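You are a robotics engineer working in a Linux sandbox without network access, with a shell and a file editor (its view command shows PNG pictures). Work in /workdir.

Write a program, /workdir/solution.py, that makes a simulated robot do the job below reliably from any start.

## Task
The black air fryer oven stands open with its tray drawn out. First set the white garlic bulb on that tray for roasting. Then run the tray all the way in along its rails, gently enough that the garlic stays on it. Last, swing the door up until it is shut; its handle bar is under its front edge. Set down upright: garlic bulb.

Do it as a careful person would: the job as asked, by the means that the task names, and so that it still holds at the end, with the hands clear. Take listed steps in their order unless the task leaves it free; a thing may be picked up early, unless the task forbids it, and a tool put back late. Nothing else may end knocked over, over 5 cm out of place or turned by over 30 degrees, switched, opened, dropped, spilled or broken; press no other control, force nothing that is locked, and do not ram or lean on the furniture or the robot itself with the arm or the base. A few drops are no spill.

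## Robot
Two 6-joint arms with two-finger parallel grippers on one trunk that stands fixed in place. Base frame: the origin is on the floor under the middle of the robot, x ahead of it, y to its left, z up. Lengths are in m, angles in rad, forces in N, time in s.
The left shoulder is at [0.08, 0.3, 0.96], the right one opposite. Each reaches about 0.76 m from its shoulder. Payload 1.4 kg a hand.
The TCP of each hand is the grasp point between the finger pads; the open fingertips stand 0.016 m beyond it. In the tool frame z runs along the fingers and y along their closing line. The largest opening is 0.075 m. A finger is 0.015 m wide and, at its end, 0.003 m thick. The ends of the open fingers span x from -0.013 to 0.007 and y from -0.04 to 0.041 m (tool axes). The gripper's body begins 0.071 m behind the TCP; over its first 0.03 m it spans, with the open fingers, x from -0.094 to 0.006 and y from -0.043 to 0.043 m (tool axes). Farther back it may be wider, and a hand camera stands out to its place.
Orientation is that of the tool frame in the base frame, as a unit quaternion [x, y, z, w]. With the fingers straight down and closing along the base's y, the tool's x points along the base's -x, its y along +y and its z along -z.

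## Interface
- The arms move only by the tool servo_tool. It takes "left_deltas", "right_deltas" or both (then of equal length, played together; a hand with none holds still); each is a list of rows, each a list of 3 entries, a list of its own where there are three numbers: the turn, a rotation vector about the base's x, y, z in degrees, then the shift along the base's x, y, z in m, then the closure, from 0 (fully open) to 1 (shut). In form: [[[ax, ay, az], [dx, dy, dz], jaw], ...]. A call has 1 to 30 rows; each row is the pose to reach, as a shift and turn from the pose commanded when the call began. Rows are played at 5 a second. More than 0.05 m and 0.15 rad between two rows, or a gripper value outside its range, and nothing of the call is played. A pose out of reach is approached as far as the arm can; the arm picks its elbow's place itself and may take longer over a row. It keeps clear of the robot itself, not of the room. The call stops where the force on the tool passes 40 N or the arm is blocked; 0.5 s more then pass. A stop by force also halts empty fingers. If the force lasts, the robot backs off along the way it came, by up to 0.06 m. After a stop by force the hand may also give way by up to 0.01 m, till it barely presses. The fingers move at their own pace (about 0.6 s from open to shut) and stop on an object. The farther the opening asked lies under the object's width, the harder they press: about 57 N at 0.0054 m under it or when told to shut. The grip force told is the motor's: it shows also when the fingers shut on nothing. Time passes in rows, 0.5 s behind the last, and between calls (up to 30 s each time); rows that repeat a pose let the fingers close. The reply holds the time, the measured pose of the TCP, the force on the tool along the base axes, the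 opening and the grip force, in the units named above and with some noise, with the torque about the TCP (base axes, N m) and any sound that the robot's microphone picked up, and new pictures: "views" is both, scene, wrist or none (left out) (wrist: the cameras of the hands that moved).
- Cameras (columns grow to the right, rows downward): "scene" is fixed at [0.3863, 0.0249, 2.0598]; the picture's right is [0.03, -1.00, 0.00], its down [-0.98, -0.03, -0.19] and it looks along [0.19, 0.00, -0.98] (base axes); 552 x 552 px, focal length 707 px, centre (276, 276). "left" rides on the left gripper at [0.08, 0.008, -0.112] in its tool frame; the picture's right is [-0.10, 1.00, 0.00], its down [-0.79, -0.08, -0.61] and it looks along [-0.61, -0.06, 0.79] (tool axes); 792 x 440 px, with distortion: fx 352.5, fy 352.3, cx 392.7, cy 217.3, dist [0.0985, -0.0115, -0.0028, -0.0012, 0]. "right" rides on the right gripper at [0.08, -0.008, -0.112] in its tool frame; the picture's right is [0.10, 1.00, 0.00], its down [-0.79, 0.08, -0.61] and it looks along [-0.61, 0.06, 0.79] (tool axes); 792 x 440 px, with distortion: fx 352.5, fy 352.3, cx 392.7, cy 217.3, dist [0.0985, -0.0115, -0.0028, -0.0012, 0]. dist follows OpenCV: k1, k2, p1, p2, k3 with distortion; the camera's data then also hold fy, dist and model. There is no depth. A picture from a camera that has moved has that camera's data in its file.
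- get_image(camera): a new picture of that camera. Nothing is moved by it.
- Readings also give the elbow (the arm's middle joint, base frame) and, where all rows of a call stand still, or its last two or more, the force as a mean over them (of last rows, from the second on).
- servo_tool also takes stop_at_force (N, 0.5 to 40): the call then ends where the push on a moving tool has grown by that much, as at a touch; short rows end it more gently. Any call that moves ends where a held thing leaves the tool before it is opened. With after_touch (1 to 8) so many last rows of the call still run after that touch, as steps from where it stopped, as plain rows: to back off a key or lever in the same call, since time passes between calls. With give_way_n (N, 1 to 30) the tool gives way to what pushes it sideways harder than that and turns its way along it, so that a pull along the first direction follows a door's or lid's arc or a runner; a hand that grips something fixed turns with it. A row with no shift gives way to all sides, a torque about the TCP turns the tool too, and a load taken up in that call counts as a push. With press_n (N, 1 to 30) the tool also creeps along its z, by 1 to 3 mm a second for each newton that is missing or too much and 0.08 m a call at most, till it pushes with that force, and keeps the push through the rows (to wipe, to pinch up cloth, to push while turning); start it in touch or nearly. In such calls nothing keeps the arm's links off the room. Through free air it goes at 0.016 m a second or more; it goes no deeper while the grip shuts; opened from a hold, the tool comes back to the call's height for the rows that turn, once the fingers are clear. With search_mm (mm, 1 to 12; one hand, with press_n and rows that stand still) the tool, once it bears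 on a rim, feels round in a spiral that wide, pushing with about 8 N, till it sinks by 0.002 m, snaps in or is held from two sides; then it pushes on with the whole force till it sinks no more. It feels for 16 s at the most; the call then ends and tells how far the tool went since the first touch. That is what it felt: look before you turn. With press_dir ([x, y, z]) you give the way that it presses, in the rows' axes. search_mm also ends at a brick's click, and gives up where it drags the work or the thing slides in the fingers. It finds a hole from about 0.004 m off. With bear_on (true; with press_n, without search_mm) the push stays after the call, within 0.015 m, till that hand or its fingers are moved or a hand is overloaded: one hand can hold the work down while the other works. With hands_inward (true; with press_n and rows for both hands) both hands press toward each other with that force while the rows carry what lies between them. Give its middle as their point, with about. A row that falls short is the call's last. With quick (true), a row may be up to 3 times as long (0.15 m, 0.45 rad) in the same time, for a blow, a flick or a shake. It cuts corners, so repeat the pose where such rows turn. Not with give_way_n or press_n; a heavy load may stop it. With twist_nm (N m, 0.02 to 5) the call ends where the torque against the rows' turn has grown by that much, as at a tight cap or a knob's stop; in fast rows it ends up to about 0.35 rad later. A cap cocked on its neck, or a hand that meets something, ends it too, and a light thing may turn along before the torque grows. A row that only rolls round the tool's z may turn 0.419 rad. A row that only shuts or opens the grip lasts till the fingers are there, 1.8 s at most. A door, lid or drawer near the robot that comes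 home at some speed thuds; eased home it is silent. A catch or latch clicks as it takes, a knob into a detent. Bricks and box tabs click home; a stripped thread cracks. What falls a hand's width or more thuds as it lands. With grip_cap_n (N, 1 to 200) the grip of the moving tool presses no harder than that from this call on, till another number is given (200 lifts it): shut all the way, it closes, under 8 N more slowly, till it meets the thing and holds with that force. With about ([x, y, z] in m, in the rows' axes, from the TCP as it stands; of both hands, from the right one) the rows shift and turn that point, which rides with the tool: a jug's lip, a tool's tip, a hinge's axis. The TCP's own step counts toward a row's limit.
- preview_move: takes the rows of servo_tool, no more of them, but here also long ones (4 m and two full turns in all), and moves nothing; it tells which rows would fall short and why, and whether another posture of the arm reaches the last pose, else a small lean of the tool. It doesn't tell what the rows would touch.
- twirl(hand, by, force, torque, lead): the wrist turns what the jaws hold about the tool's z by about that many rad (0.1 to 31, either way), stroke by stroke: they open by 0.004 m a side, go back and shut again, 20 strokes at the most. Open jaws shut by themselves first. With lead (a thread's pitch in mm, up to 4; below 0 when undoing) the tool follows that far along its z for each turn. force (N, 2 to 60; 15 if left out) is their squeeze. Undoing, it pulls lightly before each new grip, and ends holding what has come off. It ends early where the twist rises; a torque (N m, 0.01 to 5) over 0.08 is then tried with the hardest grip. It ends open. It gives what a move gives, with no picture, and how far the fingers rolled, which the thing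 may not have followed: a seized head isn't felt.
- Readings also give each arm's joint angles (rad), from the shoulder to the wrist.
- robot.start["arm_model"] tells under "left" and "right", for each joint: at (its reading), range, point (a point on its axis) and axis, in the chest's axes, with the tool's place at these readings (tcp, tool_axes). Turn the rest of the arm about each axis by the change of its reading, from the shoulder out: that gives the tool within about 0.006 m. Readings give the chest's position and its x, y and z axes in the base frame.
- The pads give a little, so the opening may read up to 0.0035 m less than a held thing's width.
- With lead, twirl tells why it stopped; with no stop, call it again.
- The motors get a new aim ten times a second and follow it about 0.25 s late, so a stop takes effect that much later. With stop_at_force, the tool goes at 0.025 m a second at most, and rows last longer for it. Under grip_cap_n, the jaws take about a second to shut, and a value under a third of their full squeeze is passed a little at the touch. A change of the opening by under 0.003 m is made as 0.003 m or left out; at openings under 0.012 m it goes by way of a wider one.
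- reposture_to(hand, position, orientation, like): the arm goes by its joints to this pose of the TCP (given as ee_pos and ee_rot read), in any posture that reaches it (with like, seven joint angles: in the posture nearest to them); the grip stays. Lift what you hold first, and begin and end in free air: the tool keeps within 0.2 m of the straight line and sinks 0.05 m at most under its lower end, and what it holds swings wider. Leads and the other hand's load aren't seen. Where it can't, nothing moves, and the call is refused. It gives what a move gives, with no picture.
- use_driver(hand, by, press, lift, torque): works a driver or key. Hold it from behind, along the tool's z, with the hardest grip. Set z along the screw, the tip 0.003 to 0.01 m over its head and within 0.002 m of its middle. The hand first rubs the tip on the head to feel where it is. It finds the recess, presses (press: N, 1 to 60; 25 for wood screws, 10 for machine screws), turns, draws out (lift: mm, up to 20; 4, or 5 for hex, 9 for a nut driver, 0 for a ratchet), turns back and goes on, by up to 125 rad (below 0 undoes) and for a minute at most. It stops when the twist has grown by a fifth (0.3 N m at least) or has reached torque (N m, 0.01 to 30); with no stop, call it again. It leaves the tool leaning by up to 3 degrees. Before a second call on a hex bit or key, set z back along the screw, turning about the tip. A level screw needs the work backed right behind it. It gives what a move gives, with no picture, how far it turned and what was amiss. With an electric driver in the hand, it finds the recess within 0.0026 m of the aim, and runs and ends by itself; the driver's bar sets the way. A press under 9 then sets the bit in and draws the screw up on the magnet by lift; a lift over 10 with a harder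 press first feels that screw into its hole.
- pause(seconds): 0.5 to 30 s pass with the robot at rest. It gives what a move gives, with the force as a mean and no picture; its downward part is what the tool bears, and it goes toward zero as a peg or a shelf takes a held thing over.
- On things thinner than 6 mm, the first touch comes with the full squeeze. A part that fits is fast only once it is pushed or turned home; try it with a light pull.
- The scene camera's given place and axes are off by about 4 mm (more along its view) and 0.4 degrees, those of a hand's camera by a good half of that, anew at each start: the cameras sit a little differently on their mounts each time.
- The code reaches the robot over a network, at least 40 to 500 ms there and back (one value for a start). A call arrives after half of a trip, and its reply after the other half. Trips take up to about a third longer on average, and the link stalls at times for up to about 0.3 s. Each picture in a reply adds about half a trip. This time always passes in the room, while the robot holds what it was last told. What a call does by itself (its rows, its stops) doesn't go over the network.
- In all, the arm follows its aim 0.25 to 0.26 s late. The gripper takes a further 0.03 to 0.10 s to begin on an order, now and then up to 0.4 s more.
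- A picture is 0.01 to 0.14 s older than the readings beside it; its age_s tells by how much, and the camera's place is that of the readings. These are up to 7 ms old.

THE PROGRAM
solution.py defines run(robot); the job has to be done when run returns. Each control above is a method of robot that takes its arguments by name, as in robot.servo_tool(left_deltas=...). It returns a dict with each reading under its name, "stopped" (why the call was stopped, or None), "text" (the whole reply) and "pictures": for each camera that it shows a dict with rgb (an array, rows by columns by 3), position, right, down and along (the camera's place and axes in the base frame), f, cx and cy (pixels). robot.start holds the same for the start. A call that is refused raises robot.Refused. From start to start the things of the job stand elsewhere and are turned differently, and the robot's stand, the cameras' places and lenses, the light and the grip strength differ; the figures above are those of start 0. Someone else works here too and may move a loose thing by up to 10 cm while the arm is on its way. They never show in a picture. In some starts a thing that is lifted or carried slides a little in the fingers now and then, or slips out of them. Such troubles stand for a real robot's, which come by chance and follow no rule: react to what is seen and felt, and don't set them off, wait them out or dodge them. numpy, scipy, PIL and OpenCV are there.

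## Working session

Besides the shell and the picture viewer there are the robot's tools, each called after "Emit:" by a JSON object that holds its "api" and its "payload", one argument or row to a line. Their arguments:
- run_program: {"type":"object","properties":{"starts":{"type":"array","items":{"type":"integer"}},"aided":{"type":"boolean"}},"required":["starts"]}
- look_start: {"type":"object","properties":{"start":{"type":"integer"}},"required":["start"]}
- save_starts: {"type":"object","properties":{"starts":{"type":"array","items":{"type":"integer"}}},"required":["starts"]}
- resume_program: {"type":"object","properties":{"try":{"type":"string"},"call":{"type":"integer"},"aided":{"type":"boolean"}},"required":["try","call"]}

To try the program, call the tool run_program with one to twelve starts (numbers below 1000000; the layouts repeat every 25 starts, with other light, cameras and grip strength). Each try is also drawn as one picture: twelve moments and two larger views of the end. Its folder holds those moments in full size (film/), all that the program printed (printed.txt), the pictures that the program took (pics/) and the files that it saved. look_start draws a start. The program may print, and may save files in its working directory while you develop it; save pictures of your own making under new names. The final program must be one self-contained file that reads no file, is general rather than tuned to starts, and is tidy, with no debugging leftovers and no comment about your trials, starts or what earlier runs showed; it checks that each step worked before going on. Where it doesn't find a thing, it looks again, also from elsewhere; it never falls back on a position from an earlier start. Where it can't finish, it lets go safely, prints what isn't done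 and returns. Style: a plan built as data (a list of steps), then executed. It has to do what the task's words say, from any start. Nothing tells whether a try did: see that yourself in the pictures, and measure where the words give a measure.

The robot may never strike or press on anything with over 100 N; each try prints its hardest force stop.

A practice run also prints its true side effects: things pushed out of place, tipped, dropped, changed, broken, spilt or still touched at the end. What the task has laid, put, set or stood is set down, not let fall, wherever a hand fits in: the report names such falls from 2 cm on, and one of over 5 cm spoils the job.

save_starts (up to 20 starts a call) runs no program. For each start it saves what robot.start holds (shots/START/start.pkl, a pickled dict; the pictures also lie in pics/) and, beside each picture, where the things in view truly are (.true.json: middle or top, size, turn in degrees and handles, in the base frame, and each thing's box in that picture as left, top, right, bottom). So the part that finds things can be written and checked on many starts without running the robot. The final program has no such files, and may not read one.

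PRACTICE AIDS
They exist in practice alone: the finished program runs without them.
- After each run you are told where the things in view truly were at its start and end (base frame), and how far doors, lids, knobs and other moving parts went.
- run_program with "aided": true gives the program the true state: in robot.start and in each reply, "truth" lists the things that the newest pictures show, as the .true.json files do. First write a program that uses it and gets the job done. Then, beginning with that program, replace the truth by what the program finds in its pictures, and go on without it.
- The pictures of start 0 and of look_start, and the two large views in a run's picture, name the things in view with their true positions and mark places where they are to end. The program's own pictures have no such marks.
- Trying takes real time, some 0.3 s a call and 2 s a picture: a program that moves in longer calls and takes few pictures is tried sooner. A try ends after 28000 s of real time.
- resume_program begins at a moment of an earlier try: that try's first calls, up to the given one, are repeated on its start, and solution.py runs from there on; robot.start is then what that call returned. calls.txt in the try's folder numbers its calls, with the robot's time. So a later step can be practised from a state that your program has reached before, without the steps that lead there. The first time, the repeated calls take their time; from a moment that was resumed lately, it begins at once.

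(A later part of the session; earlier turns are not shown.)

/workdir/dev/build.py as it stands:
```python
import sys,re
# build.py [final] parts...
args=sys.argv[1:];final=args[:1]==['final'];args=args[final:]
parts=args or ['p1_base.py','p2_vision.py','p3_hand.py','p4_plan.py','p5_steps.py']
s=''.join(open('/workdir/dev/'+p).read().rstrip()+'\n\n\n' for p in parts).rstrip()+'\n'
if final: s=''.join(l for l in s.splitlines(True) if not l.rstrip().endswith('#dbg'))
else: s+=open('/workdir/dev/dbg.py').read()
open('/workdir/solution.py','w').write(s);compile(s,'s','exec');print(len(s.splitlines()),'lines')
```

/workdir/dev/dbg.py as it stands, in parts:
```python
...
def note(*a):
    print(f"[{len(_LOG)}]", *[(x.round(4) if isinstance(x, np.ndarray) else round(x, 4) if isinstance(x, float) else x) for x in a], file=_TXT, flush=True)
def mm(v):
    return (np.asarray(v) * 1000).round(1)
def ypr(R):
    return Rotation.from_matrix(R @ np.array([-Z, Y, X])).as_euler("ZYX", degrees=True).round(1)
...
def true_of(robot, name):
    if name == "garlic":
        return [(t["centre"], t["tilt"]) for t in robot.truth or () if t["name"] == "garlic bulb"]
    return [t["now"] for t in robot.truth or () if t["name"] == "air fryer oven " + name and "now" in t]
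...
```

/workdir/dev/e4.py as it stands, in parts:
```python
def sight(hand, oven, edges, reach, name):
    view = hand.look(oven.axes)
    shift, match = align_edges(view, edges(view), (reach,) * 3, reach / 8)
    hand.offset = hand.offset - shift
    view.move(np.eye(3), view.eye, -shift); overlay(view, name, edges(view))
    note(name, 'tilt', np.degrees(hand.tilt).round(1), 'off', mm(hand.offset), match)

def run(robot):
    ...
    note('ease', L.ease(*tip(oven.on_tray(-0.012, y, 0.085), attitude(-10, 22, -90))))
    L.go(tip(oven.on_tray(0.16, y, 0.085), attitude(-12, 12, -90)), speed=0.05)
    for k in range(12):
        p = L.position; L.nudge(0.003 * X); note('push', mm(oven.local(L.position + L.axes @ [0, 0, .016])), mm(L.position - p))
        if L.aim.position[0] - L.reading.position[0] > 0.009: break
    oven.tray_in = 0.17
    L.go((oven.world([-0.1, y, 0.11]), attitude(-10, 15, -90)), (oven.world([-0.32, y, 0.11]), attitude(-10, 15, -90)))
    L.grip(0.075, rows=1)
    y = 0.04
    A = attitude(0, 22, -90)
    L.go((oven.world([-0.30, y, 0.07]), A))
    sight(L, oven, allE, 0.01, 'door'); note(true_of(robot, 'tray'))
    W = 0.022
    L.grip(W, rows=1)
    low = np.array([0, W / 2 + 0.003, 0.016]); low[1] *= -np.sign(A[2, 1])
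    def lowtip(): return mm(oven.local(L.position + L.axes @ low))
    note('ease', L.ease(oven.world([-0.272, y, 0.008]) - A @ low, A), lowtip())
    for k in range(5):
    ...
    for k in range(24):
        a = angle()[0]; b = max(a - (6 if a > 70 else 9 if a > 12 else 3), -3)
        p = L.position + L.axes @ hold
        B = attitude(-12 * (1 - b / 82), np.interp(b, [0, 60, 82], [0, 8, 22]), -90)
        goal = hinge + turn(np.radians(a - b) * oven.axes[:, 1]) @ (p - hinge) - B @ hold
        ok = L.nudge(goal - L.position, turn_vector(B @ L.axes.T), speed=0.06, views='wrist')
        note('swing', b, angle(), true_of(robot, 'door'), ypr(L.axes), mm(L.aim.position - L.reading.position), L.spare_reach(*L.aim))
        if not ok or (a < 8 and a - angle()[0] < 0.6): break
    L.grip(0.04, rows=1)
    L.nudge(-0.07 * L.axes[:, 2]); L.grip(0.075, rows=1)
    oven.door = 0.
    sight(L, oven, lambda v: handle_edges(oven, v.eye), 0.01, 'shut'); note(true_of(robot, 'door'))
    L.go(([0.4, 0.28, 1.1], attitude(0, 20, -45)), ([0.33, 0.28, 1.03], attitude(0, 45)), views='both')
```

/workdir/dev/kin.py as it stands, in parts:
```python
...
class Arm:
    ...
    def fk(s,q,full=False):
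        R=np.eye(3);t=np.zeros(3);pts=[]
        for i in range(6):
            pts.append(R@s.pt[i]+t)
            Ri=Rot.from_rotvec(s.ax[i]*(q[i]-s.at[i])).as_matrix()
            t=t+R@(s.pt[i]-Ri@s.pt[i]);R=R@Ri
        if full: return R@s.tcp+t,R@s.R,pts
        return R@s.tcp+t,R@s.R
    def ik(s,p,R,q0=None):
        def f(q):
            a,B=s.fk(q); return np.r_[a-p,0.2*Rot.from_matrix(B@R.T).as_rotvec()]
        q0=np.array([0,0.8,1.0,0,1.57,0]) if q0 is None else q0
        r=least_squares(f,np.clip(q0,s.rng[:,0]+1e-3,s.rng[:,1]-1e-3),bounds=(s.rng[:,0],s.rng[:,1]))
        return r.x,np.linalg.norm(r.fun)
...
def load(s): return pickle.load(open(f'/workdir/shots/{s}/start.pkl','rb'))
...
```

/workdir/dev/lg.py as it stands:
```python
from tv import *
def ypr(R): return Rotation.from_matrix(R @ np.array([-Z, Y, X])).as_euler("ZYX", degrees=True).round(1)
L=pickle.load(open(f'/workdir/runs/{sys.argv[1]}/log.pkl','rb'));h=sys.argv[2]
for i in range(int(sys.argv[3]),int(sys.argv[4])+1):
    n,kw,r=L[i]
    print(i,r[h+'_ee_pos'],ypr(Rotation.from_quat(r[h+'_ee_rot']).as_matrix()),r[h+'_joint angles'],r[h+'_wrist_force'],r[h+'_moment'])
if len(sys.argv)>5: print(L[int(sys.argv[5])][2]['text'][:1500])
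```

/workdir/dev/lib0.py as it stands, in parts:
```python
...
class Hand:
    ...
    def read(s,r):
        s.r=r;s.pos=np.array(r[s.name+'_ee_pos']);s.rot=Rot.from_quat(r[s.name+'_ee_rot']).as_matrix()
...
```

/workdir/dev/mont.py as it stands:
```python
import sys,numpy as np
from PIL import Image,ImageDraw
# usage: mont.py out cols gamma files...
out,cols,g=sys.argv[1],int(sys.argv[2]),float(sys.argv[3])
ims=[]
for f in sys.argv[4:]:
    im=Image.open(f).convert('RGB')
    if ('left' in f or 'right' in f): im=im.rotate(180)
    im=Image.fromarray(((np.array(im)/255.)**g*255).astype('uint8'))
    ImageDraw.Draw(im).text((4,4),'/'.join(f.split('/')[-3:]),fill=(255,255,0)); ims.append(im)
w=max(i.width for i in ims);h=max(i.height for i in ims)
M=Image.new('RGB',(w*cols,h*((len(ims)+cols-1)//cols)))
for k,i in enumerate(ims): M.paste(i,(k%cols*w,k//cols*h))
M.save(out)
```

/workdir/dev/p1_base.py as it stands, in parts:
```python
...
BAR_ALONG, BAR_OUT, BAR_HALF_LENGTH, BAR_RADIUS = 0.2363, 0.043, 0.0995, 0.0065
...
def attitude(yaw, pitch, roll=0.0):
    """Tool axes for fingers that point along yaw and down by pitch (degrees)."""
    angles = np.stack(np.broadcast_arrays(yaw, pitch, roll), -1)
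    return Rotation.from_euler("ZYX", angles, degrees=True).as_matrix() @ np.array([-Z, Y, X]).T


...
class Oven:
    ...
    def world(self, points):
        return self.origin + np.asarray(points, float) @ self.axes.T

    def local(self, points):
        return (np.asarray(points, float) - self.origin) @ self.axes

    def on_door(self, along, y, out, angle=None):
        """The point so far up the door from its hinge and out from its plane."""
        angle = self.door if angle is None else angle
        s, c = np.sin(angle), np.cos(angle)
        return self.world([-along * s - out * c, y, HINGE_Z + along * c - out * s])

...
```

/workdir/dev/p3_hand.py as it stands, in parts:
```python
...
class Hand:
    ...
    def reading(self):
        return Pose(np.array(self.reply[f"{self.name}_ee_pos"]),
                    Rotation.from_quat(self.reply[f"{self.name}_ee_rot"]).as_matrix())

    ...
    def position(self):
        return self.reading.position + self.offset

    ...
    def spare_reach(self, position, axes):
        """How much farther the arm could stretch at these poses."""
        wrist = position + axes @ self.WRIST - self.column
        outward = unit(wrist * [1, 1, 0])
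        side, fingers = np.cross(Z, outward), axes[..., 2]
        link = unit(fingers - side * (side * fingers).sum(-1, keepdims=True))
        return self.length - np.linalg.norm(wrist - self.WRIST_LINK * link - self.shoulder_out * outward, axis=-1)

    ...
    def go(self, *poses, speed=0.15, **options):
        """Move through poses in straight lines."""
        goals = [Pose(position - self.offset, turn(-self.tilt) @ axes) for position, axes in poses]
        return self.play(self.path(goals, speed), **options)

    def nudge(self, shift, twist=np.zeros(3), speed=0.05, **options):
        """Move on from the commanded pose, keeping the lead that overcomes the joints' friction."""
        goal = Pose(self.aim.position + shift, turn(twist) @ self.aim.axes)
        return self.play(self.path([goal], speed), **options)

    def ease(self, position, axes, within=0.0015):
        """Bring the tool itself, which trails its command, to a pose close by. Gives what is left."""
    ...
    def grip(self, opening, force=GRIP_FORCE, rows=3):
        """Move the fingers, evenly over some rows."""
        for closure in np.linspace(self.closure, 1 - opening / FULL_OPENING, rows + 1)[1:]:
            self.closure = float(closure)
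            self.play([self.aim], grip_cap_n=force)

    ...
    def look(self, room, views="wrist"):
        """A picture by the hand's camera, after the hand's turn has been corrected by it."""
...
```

```bash
cd /workdir/dev && python3 lg.py 007_start0 left 37 50; cat > lg2.py <<'E'
from kin import *
import sys
L=pickle.load(open(f'/workdir/runs/{sys.argv[1]}/log.pkl','rb'));h=sys.argv[2]
a=Arm(L[0][2]['arm_model'][h])
def rd(r): return np.array(r[h+'_ee_pos']),Rot.from_quat(r[h+'_ee_rot']).as_matrix()
p,R=rd(L[0][2])
for i,(n,kw,r) in enumerate(L):
    if h+'_deltas' in kw:
        row=kw[h+'_deltas'][-1];p=p+row[1];R=Rot.from_rotvec(row[0],degrees=True).as_matrix()@R
        q=np.array(r[h+'_joint angles'])[[0,1,3,4,5,6]]
        if int(sys.argv[3])<=i<=int(sys.argv[4]):
            qa,e=a.ik(p,R,q);print(i,'aim',p,'q',q,'dq',qa-q,round(e,4),r[h+'_wrist_force'],r[h+'_moment'])
        if r['stopped']: p,R=rd(r)
E
python3 lg2.py 007_start0 left 37 50;python3 lg2.py 006_start0 left 29 33; cd ..; python3 dev/mont.py pics/m.png 2 0.7 $(ls runs/007_start0/pics/*_left.png | tail -n 10 | sed -n '1p;2p;5p;8p')
```

```text
37 [0.5237, 0.2037, 0.9449] [ -2.2  17.1 -90.3] [0.15, 0.251, 0.0, 2.477, -0.857, 1.679, 1.609] [-10.0, 1.1, 4.3] [0.03, -0.03, 0.15]
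38 [0.5264, 0.2033, 0.9446] [ -2.3  17.2 -90.3] [0.148, 0.258, 0.0, 2.464, -0.848, 1.674, 1.607] [-12.6, 0.2, 4.9] [0.06, 0.0, 0.19]
39 [0.5306, 0.2018, 0.946] [ -2.7  17.2 -90.5] [0.148, 0.269, 0.0, 2.443, -0.84, 1.67, 1.609] [0.0, 0.2, 0.4] [0.02, 0.03, 0.02]
40 [0.5309, 0.202, 0.9458] [ -2.6  17.3 -90.4] [0.148, 0.271, 0.0, 2.442, -0.838, 1.669, 1.609] [-10.0, 2.0, -0.3] [-0.07, -0.16, 0.06]
41 [0.5309, 0.202, 0.9456] [ -2.6  17.3 -90.4] [0.148, 0.271, 0.0, 2.442, -0.836, 1.669, 1.609] [-9.2, 1.0, 0.6] [0.02, -0.11, 0.19]
42 [0.5302, 0.2021, 0.9422] [ -2.7  18.1 -90.3] [0.147, 0.271, 0.0, 2.44, -0.822, 1.667, 1.607] [-9.0, 0.1, 1.2] [-0.07, -0.27, 0.26]
43 [0.5302, 0.2021, 0.9422] [ -2.7  18.1 -90.3] [0.147, 0.271, 0.0, 2.44, -0.822, 1.667, 1.609] [-9.0, 0.5, 1.6] [-0.04, -0.19, 0.24]
44 [0.53, 0.2011, 0.9444] [ -2.6  18.7 -90.2] [0.15, 0.258, 0.0, 2.433, -0.794, 1.67, 1.607] [4.6, -0.1, -8.2] [-0.36, -0.35, -0.04]
45 [0.5298, 0.2003, 0.9543] [ -2.1  17.7 -89.9] [0.157, 0.23, 0.0, 2.431, -0.778, 1.684, 1.606] [3.6, 0.0, -7.5] [-0.44, 0.01, -0.13]
46 [0.5302, 0.2023, 0.9658] [ -2.   16.2 -89.5] [0.154, 0.204, 0.0, 2.429, -0.778, 1.682, 1.595] [4.6, -0.4, -8.3] [-0.5, 0.05, 0.26]
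47 [0.5305, 0.2019, 0.9742] [ -2.3  14.7 -89.1] [0.152, 0.194, 0.0, 2.431, -0.796, 1.679, 1.585] [-1.9, -1.3, -6.9] [-0.51, 0.14, 0.44]
48 [0.5298, 0.2018, 0.9734] [ -3.2  15.3 -90.3] [0.145, 0.19, 0.0, 2.433, -0.784, 1.656, 1.6] [3.7, -1.5, -0.9] [-0.26, 0.01, -0.07]
49 [0.5281, 0.2021, 0.9715] [ -3.2  15.2 -89.8] [0.145, 0.19, 0.0, 2.438, -0.791, 1.658, 1.592] [-0.5, -0.1, -2.1] [-0.15, -0.16, -0.01]
50 [0.4672, 0.204, 1.0097] [ -3.2  12.3 -89.5] [0.171, -0.134, 0.0, 2.637, -0.717, 1.684, 1.587] [3.7, 0.4, -1.6] [-0.02, -0.09, -0.05]
37 aim [0.527 0.206 0.937] q [ 0.15   0.251  2.477 -0.857  1.679  1.609] dq [-0.004  0.022 -0.016  0.017  0.001 -0.001] 0.0 [-10.0, 1.1, 4.3] [0.03, -0.03, 0.15]
38 aim [0.532 0.206 0.937] q [ 0.148  0.258  2.464 -0.848  1.674  1.607] dq [-0.005  0.029 -0.024  0.014  0.004 -0.   ] 0.0 [-12.6, 0.2, 4.9] [0.06, 0.0, 0.19]
39 aim [0.537 0.206 0.937] q [ 0.148  0.269  2.443 -0.84   1.67   1.609] dq [-0.007  0.032 -0.024  0.013  0.006 -0.003] 0.0 [0.0, 0.2, 0.4] [0.02, 0.03, 0.02]
40 aim [0.536 0.202 0.946] q [ 0.148  0.271  2.442 -0.838  1.669  1.609] dq [-0.002  0.012 -0.019  0.005 -0.003 -0.001] 0.0 [-10.0, 2.0, -0.3] [-0.07, -0.16, 0.06]
41 aim [0.536 0.202 0.946] q [ 0.148  0.271  2.442 -0.836  1.669  1.609] dq [-0.002  0.012 -0.019  0.003 -0.003 -0.001] 0.0 [-9.2, 1.0, 0.6] [0.02, -0.11, 0.19]
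42 aim [0.536 0.202 0.946] q [ 0.147  0.271  2.44  -0.822  1.667  1.607] dq [-0.001  0.012 -0.017 -0.011 -0.001  0.001] 0.0 [-9.0, 0.1, 1.2] [-0.07, -0.27, 0.26]
43 aim [0.536 0.202 0.946] q [ 0.147  0.271  2.44  -0.822  1.667  1.609] dq [-0.001  0.012 -0.017 -0.011 -0.001 -0.001] 0.0 [-9.0, 0.5, 1.6] [-0.04, -0.19, 0.24]
44 aim [0.536 0.202 0.971] q [ 0.15   0.258  2.433 -0.794  1.67   1.607] dq [ 0.002 -0.033 -0.012 -0.033  0.014 -0.014] 0.0 [4.6, -0.1, -8.2] [-0.36, -0.35, -0.04]
45 aim [0.536 0.202 0.997] q [ 0.157  0.23   2.431 -0.778  1.684  1.606] dq [-0.    -0.048 -0.009 -0.077  0.013 -0.031] 0.0 [3.6, 0.0, -7.5] [-0.44, 0.01, -0.13]
46 aim [0.537 0.202 1.023] q [ 0.154  0.204  2.429 -0.778  1.682  1.595] dq [-0.    -0.048 -0.014 -0.124  0.006 -0.039] 0.0 [4.6, -0.4, -8.3] [-0.5, 0.05, 0.26]
47 aim [0.54  0.202 1.048] q [ 0.152  0.194  2.431 -0.796  1.679  1.585] dq [-0.007 -0.05  -0.031 -0.165 -0.013 -0.039] 0.0 [-1.9, -1.3, -6.9] [-0.51, 0.14, 0.44]
48 aim [0.543 0.202 1.073] q [ 0.145  0.19   2.433 -0.784  1.656  1.6  ] dq [-0.008 -0.049 -0.06  -0.226 -0.012 -0.056] 0.0 [3.7, -1.5, -0.9] [-0.26, 0.01, -0.07]
49 aim [0.53  0.202 0.973] q [ 0.145  0.19   2.438 -0.791  1.658  1.592] dq [-0.     0.    -0.007  0.009 -0.001  0.008] 0.0 [-0.5, -0.1, -2.1] [-0.15, -0.16, -0.01]
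50 aim [0.463 0.204 0.995] q [ 0.171 -0.134  2.637 -0.717  1.684  1.587] dq [0.003 0.003 0.008 0.042 0.001 0.021] 0.0 [3.7, 0.4, -1.6] [-0.02, -0.09, -0.05]
29 aim [0.51  0.209 0.956] q [ 0.098  0.33   2.597 -1.265  1.56   1.55 ] dq [-0.     0.006 -0.01   0.021 -0.007 -0.   ] 0.0 [-1.3, -0.3, -1.0] [0.01, -0.11, 0.03]
30 aim [0.51  0.209 0.956] q [ 0.098  0.33   2.597 -1.264  1.56   1.55 ] dq [-0.     0.006 -0.01   0.02  -0.007 -0.   ] 0.0 [-1.7, -0.2, 1.1] [0.01, -0.05, 0.02]
31 aim [0.53  0.21  1.048] q [ 0.096  0.098  2.464 -0.682  1.564  1.539] dq [-0.002 -0.028 -0.064 -0.132 -0.004  0.007] 0.0 [-13.4, 2.2, -7.0] [-0.11, -0.12, 0.22]
32 aim [0.53  0.21  1.048] q [ 0.096  0.098  2.464 -0.682  1.564  1.539] dq [-0.002 -0.028 -0.064 -0.132 -0.004  0.007] 0.0 [-10.4, 0.9, -7.4] [-0.12, -0.1, 0.32]
33 aim [0.467 0.215 1.049] q [ 0.093 -0.169  2.627 -0.805  1.559  1.543] dq [ 0.002 -0.009  0.008 -0.004 -0.     0.013] 0.0 [4.5, -1.4, -0.4] [0.05, 0.06, -0.01]
```

View /workdir/pics/m.png

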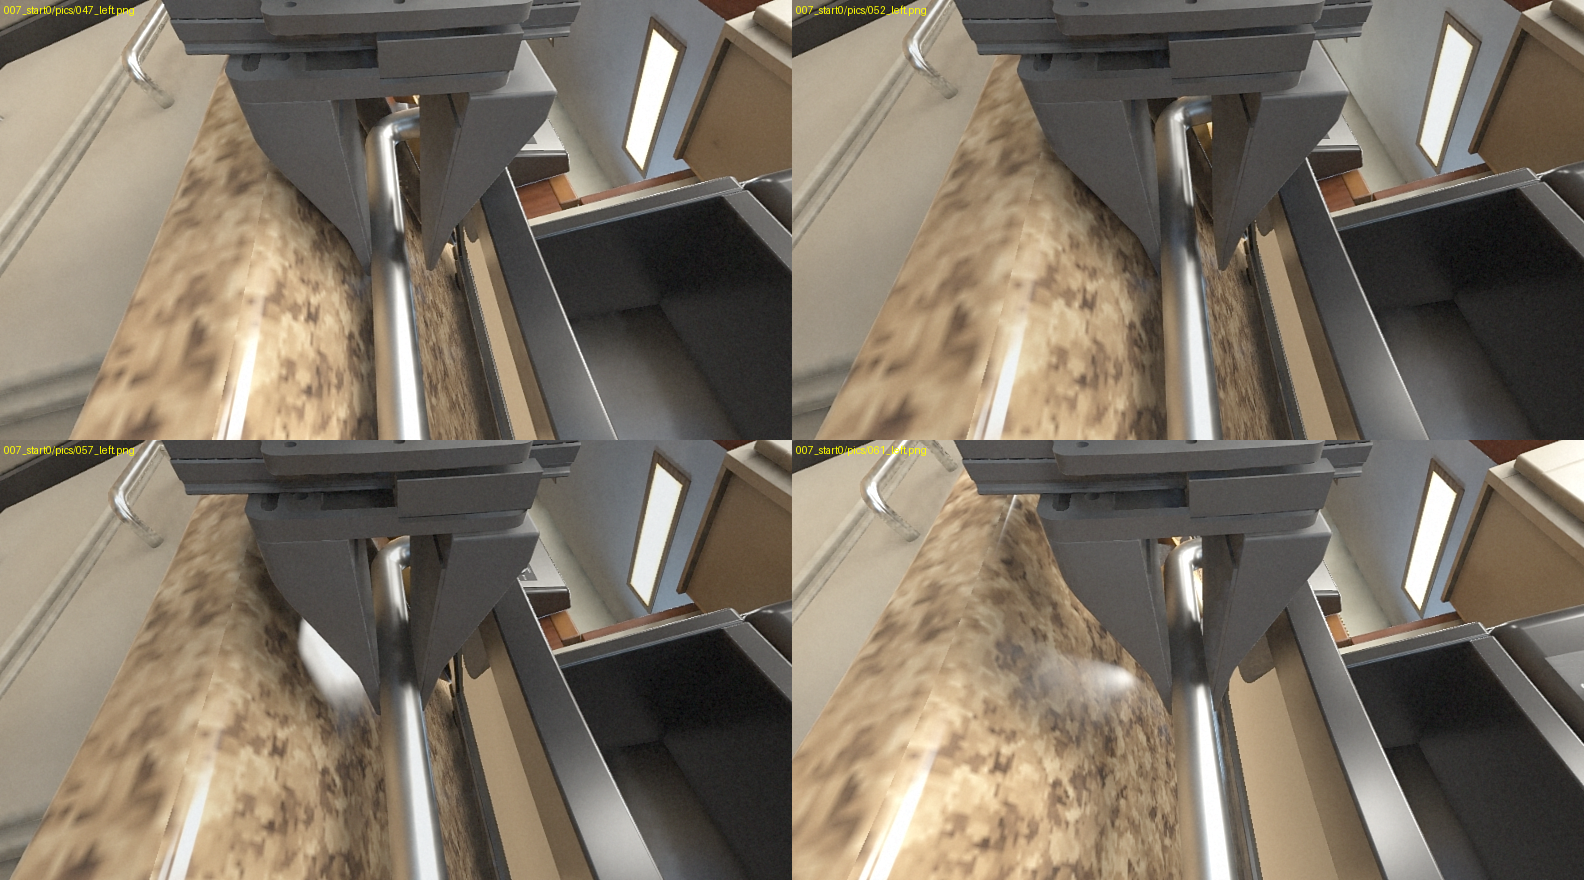

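View /workdir/runs/007_start0/film.png

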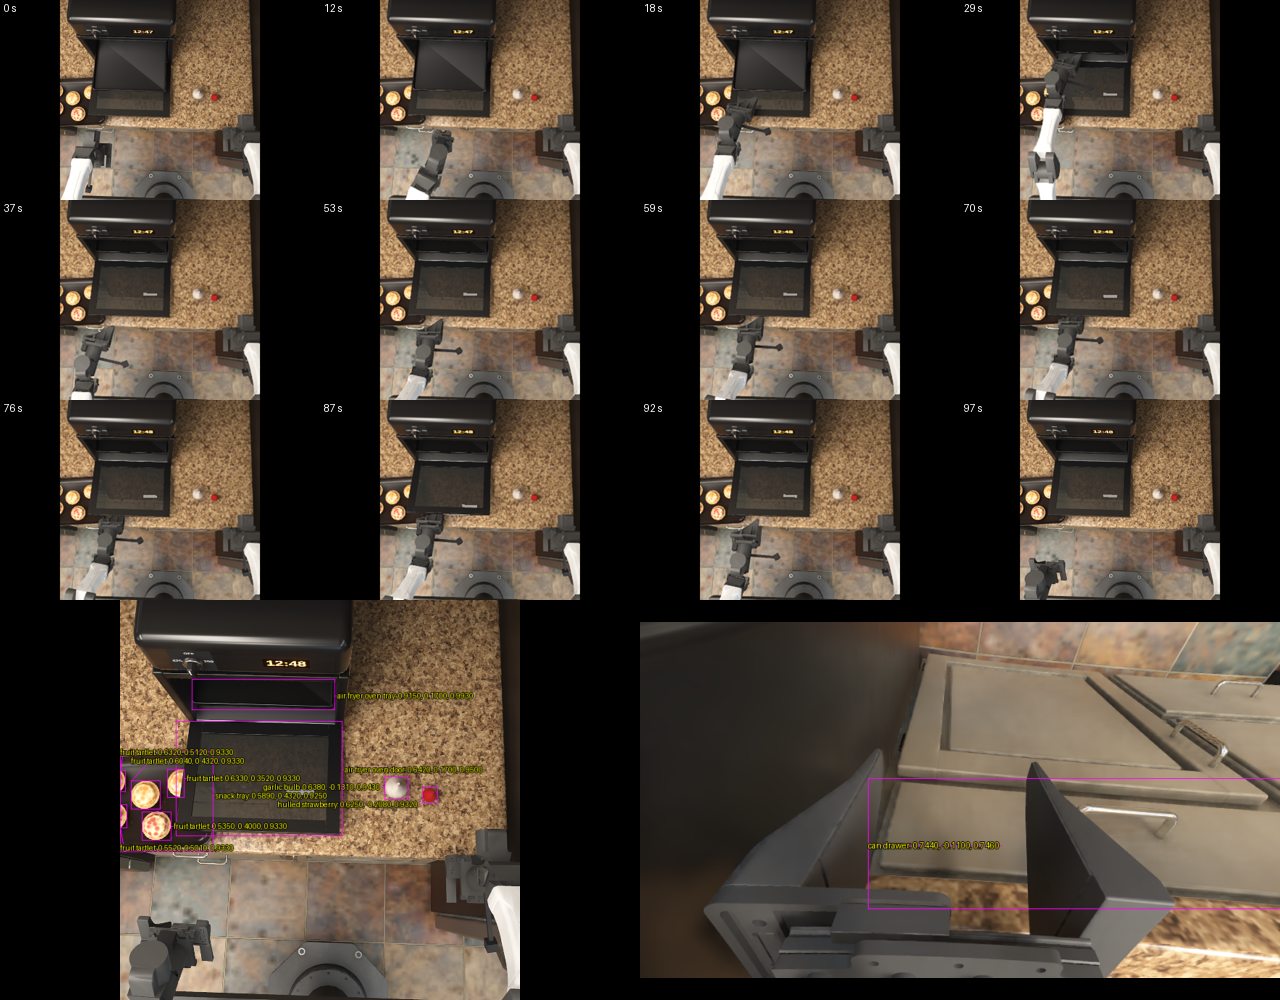

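```bash
cd /workdir/dev && cat > lg2.py <<'E'
from kin import *
import sys
L=pickle.load(open(f'/workdir/runs/{sys.argv[1]}/log.pkl','rb'));h=sys.argv[2]
a=Arm(L[0][2]['arm_model'][h])
def rd(r): return np.array(r[h+'_ee_pos']),Rot.from_quat(r[h+'_ee_rot']).as_matrix()
p,R=rd(L[0][2])
for i,(n,kw,r) in enumerate(L):
    if h+'_deltas' in kw:
        row=kw[h+'_deltas'][-1];p=p+row[1];R=Rot.from_rotvec(row[0],degrees=True).as_matrix()@R
        q=np.array(r[h+'_joint angles'])[[0,1,3,4,5,6]]
        if int(sys.argv[3])<=i<=int(sys.argv[4]):
            qa,e=a.ik(p,R,q)
            p0,R0=a.fk(q);J=[]
            for k in range(6):
                p1,R1=a.fk(q+1e-5*np.eye(6)[k]);J.append(np.r_[p1-p0,Rot.from_matrix(R1@R0.T).as_rotvec()]/1e-5)
            tau=np.array(J)@np.r_[r[h+'_wrist_force'],r[h+'_moment']]
            print(i,'dq',qa-q,'tau',-tau.round(2),r[h+'_wrist_force'])
        if r['stopped']: p,R=rd(r)
E
python3 lg2.py 007_start0 left 11 50;python3 lg2.py 006_start0 left 29 33;python3 lg2.py 006_start13 left 31 35; python3 lg.py 007_start0 left 48 48 48 | tail -3
```

```text
11 dq [-0.004  0.02  -0.021 -0.014 -0.002  0.011] tau [-0.66  1.21 -0.68 -0.29  0.82  0.05] [-10.8, 0.2, 1.0]
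12 dq [-0.004  0.013 -0.014 -0.009 -0.001  0.011] tau [-0.81  0.16 -1.15 -0.47  0.72  0.16] [-9.5, -0.2, -0.6]
13 dq [-0.002  0.013 -0.011 -0.018  0.005  0.011] tau [-1.21  0.59 -1.77 -0.75  1.23  0.2 ] [-16.8, -0.1, -0.6]
14 dq [ 0.     0.021 -0.013 -0.039  0.024  0.011] tau [-1.11  1.31 -1.41 -0.66  1.29  0.09] [-18.0, 0.1, 0.4]
15 dq [ 0.002  0.03  -0.025 -0.043  0.039  0.011] tau [-0.19  1.21 -1.74 -0.84  1.23  0.18] [-20.4, 1.6, 0.0]
16 dq [ 0.005  0.036 -0.026 -0.061  0.06   0.011] tau [-0.27  2.11 -1.44 -0.82  1.5   0.14] [-23.3, 1.8, 1.1]
17 dq [ 0.002 -0.017  0.002  0.02   0.006  0.001] tau [ 0.24 -0.11  1.02  0.33 -0.27 -0.02] [4.3, -0.1, 0.6]
18 dq [-0.    -0.01  -0.002  0.01  -0.003  0.001] tau [ 0.52 -0.27  0.56  0.17 -0.34 -0.  ] [3.3, 0.8, -0.2]
19 dq [ 0.003  0.012 -0.017  0.009  0.001  0.002] tau [ 0.03  0.2  -1.38 -0.5   0.08  0.14] [-5.9, 1.6, 0.1]
20 dq [ 0.003  0.01  -0.017  0.009  0.003  0.002] tau [ 0.25 -0.15 -0.94 -0.36 -0.04  0.07] [-2.7, 1.4, -0.7]
21 dq [ 0.001  0.009 -0.012  0.006  0.003  0.002] tau [ 0.19 -0.19 -0.89 -0.37 -0.06  0.06] [-2.4, 1.0, -0.7]
22 dq [-0.003  0.007 -0.008 -0.009 -0.008  0.002] tau [-0.16  0.83 -0.07  0.15  0.08  0.02] [-3.3, 0.3, 2.4]
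23 dq [-0.005  0.007 -0.006 -0.012 -0.006  0.002] tau [-0.38  0.05 -0.85 -0.27  0.13  0.08] [-3.5, -0.3, 0.4]
24 dq [-0.005  0.007 -0.002 -0.012 -0.006  0.002] tau [-0.44  0.71  0.16  0.23  0.18 -0.07] [-2.1, -0.7, 1.9]
25 dq [-0.003  0.005  0.004 -0.008 -0.004  0.002] tau [-0.07  1.8   1.5   0.89  0.07 -0.17] [-0.7, 0.0, 4.7]
26 dq [-0.     0.008  0.009 -0.013 -0.001  0.002] tau [-0.16  1.11  0.97  0.57  0.04 -0.12] [-0.3, -0.5, 2.9]
27 dq [-0.001  0.007  0.012 -0.012 -0.002  0.002] tau [-0.44  1.2   1.01  0.63  0.17 -0.13] [-0.5, -1.0, 3.0]
28 dq [-0.001  0.012  0.01  -0.004 -0.002  0.002] tau [-0.13  1.3   0.82  0.6   0.05 -0.09] [-1.4, -0.1, 3.4]
29 dq [-0.001  0.012  0.01  -0.004 -0.002  0.002] tau [-0.16  1.27  0.93  0.6   0.06 -0.1 ] [-0.9, -0.3, 3.4]
30 dq [-0.003  0.013 -0.005  0.017  0.001 -0.001] tau [-0.76  1.06 -0.29  0.31  0.33 -0.06] [-4.9, -0.8, 2.5]
31 dq [-0.003  0.011 -0.004  0.02  -0.002 -0.002] tau [-0.5   1.27 -0.06  0.41  0.22 -0.05] [-4.6, -0.3, 3.0]
32 dq [-0.002  0.015 -0.006  0.015 -0.001 -0.003] tau [-0.62  1.09 -0.12  0.35  0.28 -0.09] [-4.3, -0.6, 2.5]
33 dq [-0.005  0.014 -0.005  0.014 -0.002 -0.004] tau [-0.6   1.47 -0.32  0.43  0.26 -0.07] [-6.3, -0.2, 3.3]
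34 dq [-0.004  0.014 -0.003  0.014  0.    -0.004] tau [-0.54  0.57 -0.63  0.07  0.26 -0.05] [-4.5, -0.3, 1.2]
35 dq [-0.006  0.022 -0.019  0.02   0.    -0.003] tau [-0.63  1.77 -1.26  0.24  0.36 -0.04] [-10.8, 0.7, 4.4]
36 dq [-0.004  0.022 -0.016  0.017  0.001 -0.001] tau [-0.47  1.79 -1.53  0.15  0.27  0.02] [-11.8, 1.1, 4.5]
37 dq [-0.004  0.022 -0.016  0.017  0.001 -0.001] tau [-0.3   1.82 -1.03  0.32  0.2  -0.07] [-10.0, 1.1, 4.3]
38 dq [-0.005  0.029 -0.024  0.014  0.004 -0.   ] tau [-0.93  2.03 -1.49  0.24  0.44 -0.04] [-12.6, 0.2, 4.9]
39 dq [-0.007  0.032 -0.024  0.013  0.006 -0.003] tau [ 0.11  0.15  0.12  0.06 -0.05 -0.  ] [0.0, 0.2, 0.4]
40 dq [-0.002  0.012 -0.019  0.005 -0.003 -0.001] tau [ 0.02 -0.12 -2.69 -0.63  0.13  0.07] [-10.0, 2.0, -0.3]
41 dq [-0.002  0.012 -0.019  0.003 -0.003 -0.001] tau [-0.24  0.24 -2.15 -0.42  0.12  0.06] [-9.2, 1.0, 0.6]
42 dq [-0.001  0.012 -0.017 -0.011 -0.001  0.001] tau [-0.57  0.67 -1.68 -0.11  0.21 -0.06] [-9.0, 0.1, 1.2]
43 dq [-0.001  0.012 -0.017 -0.011 -0.001 -0.001] tau [-0.4   0.77 -1.63 -0.11  0.17 -0.05] [-9.0, 0.5, 1.6]
44 dq [ 0.002 -0.033 -0.012 -0.033  0.014 -0.014] tau [ 0.37 -3.3  -1.58 -1.15 -0.15 -0.04] [4.6, -0.1, -8.2]
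45 dq [-0.    -0.048 -0.009 -0.077  0.013 -0.031] tau [ 0.23 -3.37 -2.   -1.43  0.02 -0.11] [3.6, 0.0, -7.5]
46 dq [-0.    -0.048 -0.014 -0.124  0.006 -0.039] tau [ 0.53 -3.82 -2.18 -1.61 -0.33 -0.26] [4.6, -0.4, -8.3]
47 dq [-0.007 -0.05  -0.031 -0.165 -0.013 -0.039] tau [-0.36 -3.21 -3.3  -1.79 -0.03 -0.3 ] [-1.9, -1.3, -6.9]
48 dq [-0.008 -0.049 -0.06  -0.226 -0.012 -0.056] tau [-0.41 -0.44  0.61  0.06  0.18 -0.24] [3.7, -1.5, -0.9]
49 dq [-0.     0.    -0.007  0.009 -0.001  0.008] tau [-0.11 -0.78 -0.8  -0.34  0.07 -0.04] [-0.5, -0.1, -2.1]
50 dq [0.003 0.003 0.008 0.042 0.001 0.021] tau [ 0.47 -0.72  0.16 -0.11 -0.22  0.03] [3.7, 0.4, -1.6]
29 dq [-0.     0.006 -0.01   0.021 -0.007 -0.   ] tau [-0.22 -0.33 -0.56 -0.16  0.09  0.07] [-1.3, -0.3, -1.0]
30 dq [-0.     0.006 -0.01   0.02  -0.007 -0.   ] tau [-0.22  0.53  0.02  0.27  0.12 -0.03] [-1.7, -0.2, 1.1]
31 dq [-0.002 -0.028 -0.064 -0.132 -0.004  0.007] tau [ 0.02 -2.72 -6.1  -2.48  0.16  0.32] [-13.4, 2.2, -7.0]
32 dq [-0.002 -0.028 -0.064 -0.132 -0.004  0.007] tau [-0.2  -2.96 -5.51 -2.35  0.09  0.25] [-10.4, 0.9, -7.4]
33 dq [ 0.002 -0.009  0.008 -0.004 -0.     0.013] tau [-0.2  -0.63  0.56 -0.06 -0.04  0.04] [4.5, -1.4, -0.4]
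31 dq [-0.002  0.009 -0.006  0.005 -0.011 -0.001] tau [-0.61  0.97  0.12  0.4   0.07 -0.08] [-3.0, 0.2, 2.2]
32 dq [-0.002  0.009 -0.006  0.005 -0.011 -0.003] tau [-0.23  0.87  0.01  0.37 -0.1  -0.14] [-2.8, 0.8, 1.9]
33 dq [-0.018 -0.034 -0.062 -0.127  0.004  0.011] tau [-1.27 -2.81 -5.77 -2.37  0.08  0.19] [-13.2, 3.7, -6.4]
34 dq [-0.018 -0.034 -0.062 -0.127  0.004  0.011] tau [-1.4  -2.81 -5.79 -2.33  0.16  0.13] [-13.4, 3.6, -6.6]
35 dq [ 0.009 -0.011  0.009 -0.004  0.006  0.006] tau [ 0.01 -0.81  0.46 -0.09  0.21  0.09] [4.2, -2.4, -1.1]
chest axes: [[1.0, 0.0, -0.0004], [0.0, 1.0, 0.0], [0.0004, 0.0, 1.0]]
stops so far: 2, the hardest at 40 N
stopped in row 3 (left hand): the arm was blocked; the commanded pose is now the measured one
```

```bash
cd /workdir/dev && python3 - <<'E'
s=open('e4.py').read()
a=s.index("    y = 0.04\n");b=s.index("    L.grip(0.04, rows=1)")
new='''    y = -0.005
    A = attitude(0, 25, -90)
    L.go((oven.world([-0.30, y, 0.07]), A))
    sight(L, oven, allE, 0.01, 'door'); note(true_of(robot, 'tray'))
    W = 0.021
    L.grip(W, rows=1)
    low = np.array([0, W / 2 + 0.003, 0.016]); low[1] *= -np.sign(A[2, 1])
    def lowtip(): return mm(oven.local(L.position + L.axes @ low))
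    note('ease', L.ease(oven.world([-0.268, y, 0.006]) - A @ low, A, 0.0025), lowtip())
    L.nudge(-0.014 * Z, speed=0.03); note('down', lowtip(), ypr(L.axes))
    for k in range(7):
        left = -0.229 - lowtip()[0] / 1000
        if left < 0.0015 or L.aim.position[0] - L.reading.position[0] > 0.012: break
        L.nudge((left - 0.008 if left > 0.02 else min(left, 0.004)) * X, speed=0.03); note('in', lowtip(), ypr(L.axes), mm(L.aim.position - L.reading.position))
    L.grip(0, 60, rows=1); L.look(oven.axes); note(true_of(robot, 'door'), lowtip())
    hinge = oven.on_door(0, y, 0)
    hold = (oven.on_door(BAR_ALONG, y, BAR_OUT, np.radians(81)) - L.position) @ L.axes; note('hold', mm(hold))
    hold[0] = 0
    def angle():
        d = oven.local(L.position + L.axes @ hold) - oven.local(hinge)
        return round(np.degrees(np.arctan2(-d[0], d[2]) - np.arctan2(BAR_OUT, BAR_ALONG)), 1), round(np.hypot(d[0], d[2]), 4)
    def aim(a, yaw, pitch, lift):
        B = attitude(yaw, pitch, -90)
        p = oven.on_door(BAR_ALONG, y, BAR_OUT, np.radians(a)) - B @ hold
        C = attitude(yaw, pitch - np.degrees(0.55 * lift / 0.24), -90)
        up = attitude(yaw, pitch)[:, 0] * -1
        return p + 0.55 * lift * up + 0.45 * lift * Z, C
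    def swing(rows):
        for row in rows:
            ok = L.go(aim(*row), speed=0.07, views='wrist')
            note('swing', row, angle(), true_of(robot, 'door'), ypr(L.axes), mm(L.aim.position - L.reading.position), L.spare_reach(*L.aim))
            if not ok: return False
        return True
    ok = swing([(81, 0, 25, 0.04), (73, 0, 32, 0.045), (65, 0, 39, 0.045), (57, 0, 46, 0.045), (52, 0, 50, 0.045)])
    L.grip(0, 10, rows=1)
    ok = ok and swing([(54, 0, 35, 0.025), (54, 0, 20, 0.025), (54, -3, 8, 0.03), (46, -6, 6, 0.05), (38, -9, 4, 0.045), (30, -12, 2, 0.035), (22, -15, 0, 0.025), (14, -15, 0, 0.015), (6, -15, 0, 0.005), (2, -15, 0, 0.0)])
    for k in range(8):
        if not ok: break
        p = L.position; ok = L.nudge(0.003 * X); note('push', angle(), true_of(robot, 'door'), mm(L.position - p))
        if L.aim.position[0] - L.reading.position[0] > 0.011: break
'''
open('e4.py','w').write(s[:a]+new+s[b:])
E
python3 build.py p1_base.py p2_vision.py p3_hand.py e4.py
```

```text
703 lines
```

Emit:
{"api": "run_program", "payload": {
  "starts": [0,13],
  "aided": true
}}

```text
start 0: the program ran to its end; ended at 113 s after 62 calls; force stops 1, the hardest at 40 N; side effects: none; picture: runs/008_start0/film.png
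truly, at the start (base frame, m): garlic bulb middle [0.638, -0.131, 0.943], turned 160.0 degrees; air fryer oven tray top [0.745, 0.17, 0.993], turned -90.0 degrees; air fryer oven tray middle [0.745, 0.17, 0.993], slid to 0.17 (shut 0.0, open 0.17); air fryer oven door middle [0.642, 0.17, 0.948], turned to 81.8 degrees (shut 0.0, open 88.0); fruit tartlet middle [0.53, 0.4, 0.933]; hulled strawberry middle [0.625, -0.208, 0.932], turned -180.0 degrees; snack tray middle [0.585, 0.43, 0.925], turned -176.0 degrees; fruit tartlet middle [0.55, 0.5, 0.933]; fruit tartlet middle [0.6, 0.43, 0.933]; fruit tartlet middle [0.63, 0.351, 0.932]; fruit tartlet middle [0.63, 0.51, 0.933]; can drawer middle [0.744, -0.11, 0.746], slid to 0.0 (shut 0.0, open 0.432)
truly, at the end (base frame, m): garlic bulb middle [0.638, -0.131, 0.943], turned 160.0 degrees; air fryer oven door middle [0.767, 0.17, 1.066], turned to 0.5 degrees (shut 0.0, open 88.0); hulled strawberry middle [0.625, -0.208, 0.932], turned -180.0 degrees; fruit tartlet middle [0.53, 0.4, 0.933]; snack tray middle [0.585, 0.43, 0.925], turned -176.0 degrees; fruit tartlet middle [0.55, 0.5, 0.933]; fruit tartlet middle [0.6, 0.43, 0.933]; fruit tartlet middle [0.63, 0.35, 0.933]; fruit tartlet middle [0.63, 0.51, 0.933]; can drawer middle [0.744, -0.11, 0.746], slid to 0.0 (shut 0.0, open 0.432)
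truly, parts that move: air fryer oven tray slides from 0 (shut) to 170 (open) mm: 170 at the start, -0 to 170 on the way, 0 at the end; air fryer oven door turns from 0 (shut) to 88 (open) degrees: 81.8 at the start, 0 to 81.9 on the way, 0.5 at the end; can drawer slides from 0 (shut) to 432 (open) mm: 0 at the start, 0 to 0 on the way, 0 at the end; air fryer oven dial turns from 0 (shut) to 270 (open) degrees: 0 at the start, 0 to 0 on the way, 0 at the end; utensil top drawer slides from 0 (shut) to 432 (open) mm: 0 at the start, 0 to 0 on the way, 0 at the end

start 13: the program ran to its end; ended at 89 s after 65 calls; force stops 1, the hardest at 40 N; side effects: none; picture: runs/008_start13/film.png
truly, at the start (base frame, m): garlic bulb middle [0.528, -0.202, 0.943], turned 167.0 degrees; air fryer oven tray top [0.695, 0.02, 0.993], turned -90.0 degrees; air fryer oven tray middle [0.695, 0.02, 0.993], slid to 0.17 (shut 0.0, open 0.17); air fryer oven door middle [0.592, 0.02, 0.948], turned to 81.8 degrees (shut 0.0, open 88.0); fruit tartlet middle [0.48, 0.25, 0.933]; fruit tartlet middle [0.5, 0.35, 0.933]; snack tray middle [0.535, 0.28, 0.925], turned -176.0 degrees; hulled strawberry middle [0.496, -0.43, 0.932], turned -180.0 degrees; fruit tartlet middle [0.55, 0.28, 0.933]; fruit tartlet middle [0.58, 0.36, 0.933]; fruit tartlet middle [0.58, 0.201, 0.932]; can drawer middle [0.694, -0.26, 0.746], slid to 0.0 (shut 0.0, open 0.432); utensil top drawer middle [0.694, 0.277, 0.743], slid to 0.0 (shut 0.0, open 0.432)
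truly, at the end (base frame, m): garlic bulb middle [0.528, -0.202, 0.943], turned 167.0 degrees; air fryer oven door middle [0.718, 0.02, 1.066], turned to 0.2 degrees (shut 0.0, open 88.0); fruit tartlet middle [0.48, 0.25, 0.933]; fruit tartlet middle [0.5, 0.35, 0.933]; snack tray middle [0.535, 0.28, 0.925], turned -176.0 degrees; fruit tartlet middle [0.55, 0.28, 0.933]; hulled strawberry middle [0.496, -0.43, 0.932], turned -180.0 degrees; fruit tartlet middle [0.58, 0.2, 0.933]; fruit tartlet middle [0.58, 0.36, 0.933]; can drawer middle [0.694, -0.26, 0.746], slid to 0.0 (shut 0.0, open 0.432); utensil top drawer middle [0.694, 0.277, 0.743], slid to 0.0 (shut 0.0, open 0.432)
truly, parts that move: air fryer oven tray slides from 0 (shut) to 170 (open) mm: 170 at the start, -0 to 170 on the way, 0 at the end; air fryer oven door turns from 0 (shut) to 88 (open) degrees: 81.8 at the start, -0 to 81.9 on the way, 0.2 at the end; can drawer slides from 0 (shut) to 432 (open) mm: 0 at the start, 0 to 0 on the way, 0 at the end; utensil top drawer slides from 0 (shut) to 432 (open) mm: 0 at the start, 0 to 0 on the way, 0 at the end; air fryer oven dial turns from 0 (shut) to 270 (open) degrees: 0 at the start, 0 to 0 on the way, 0 at the end
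```

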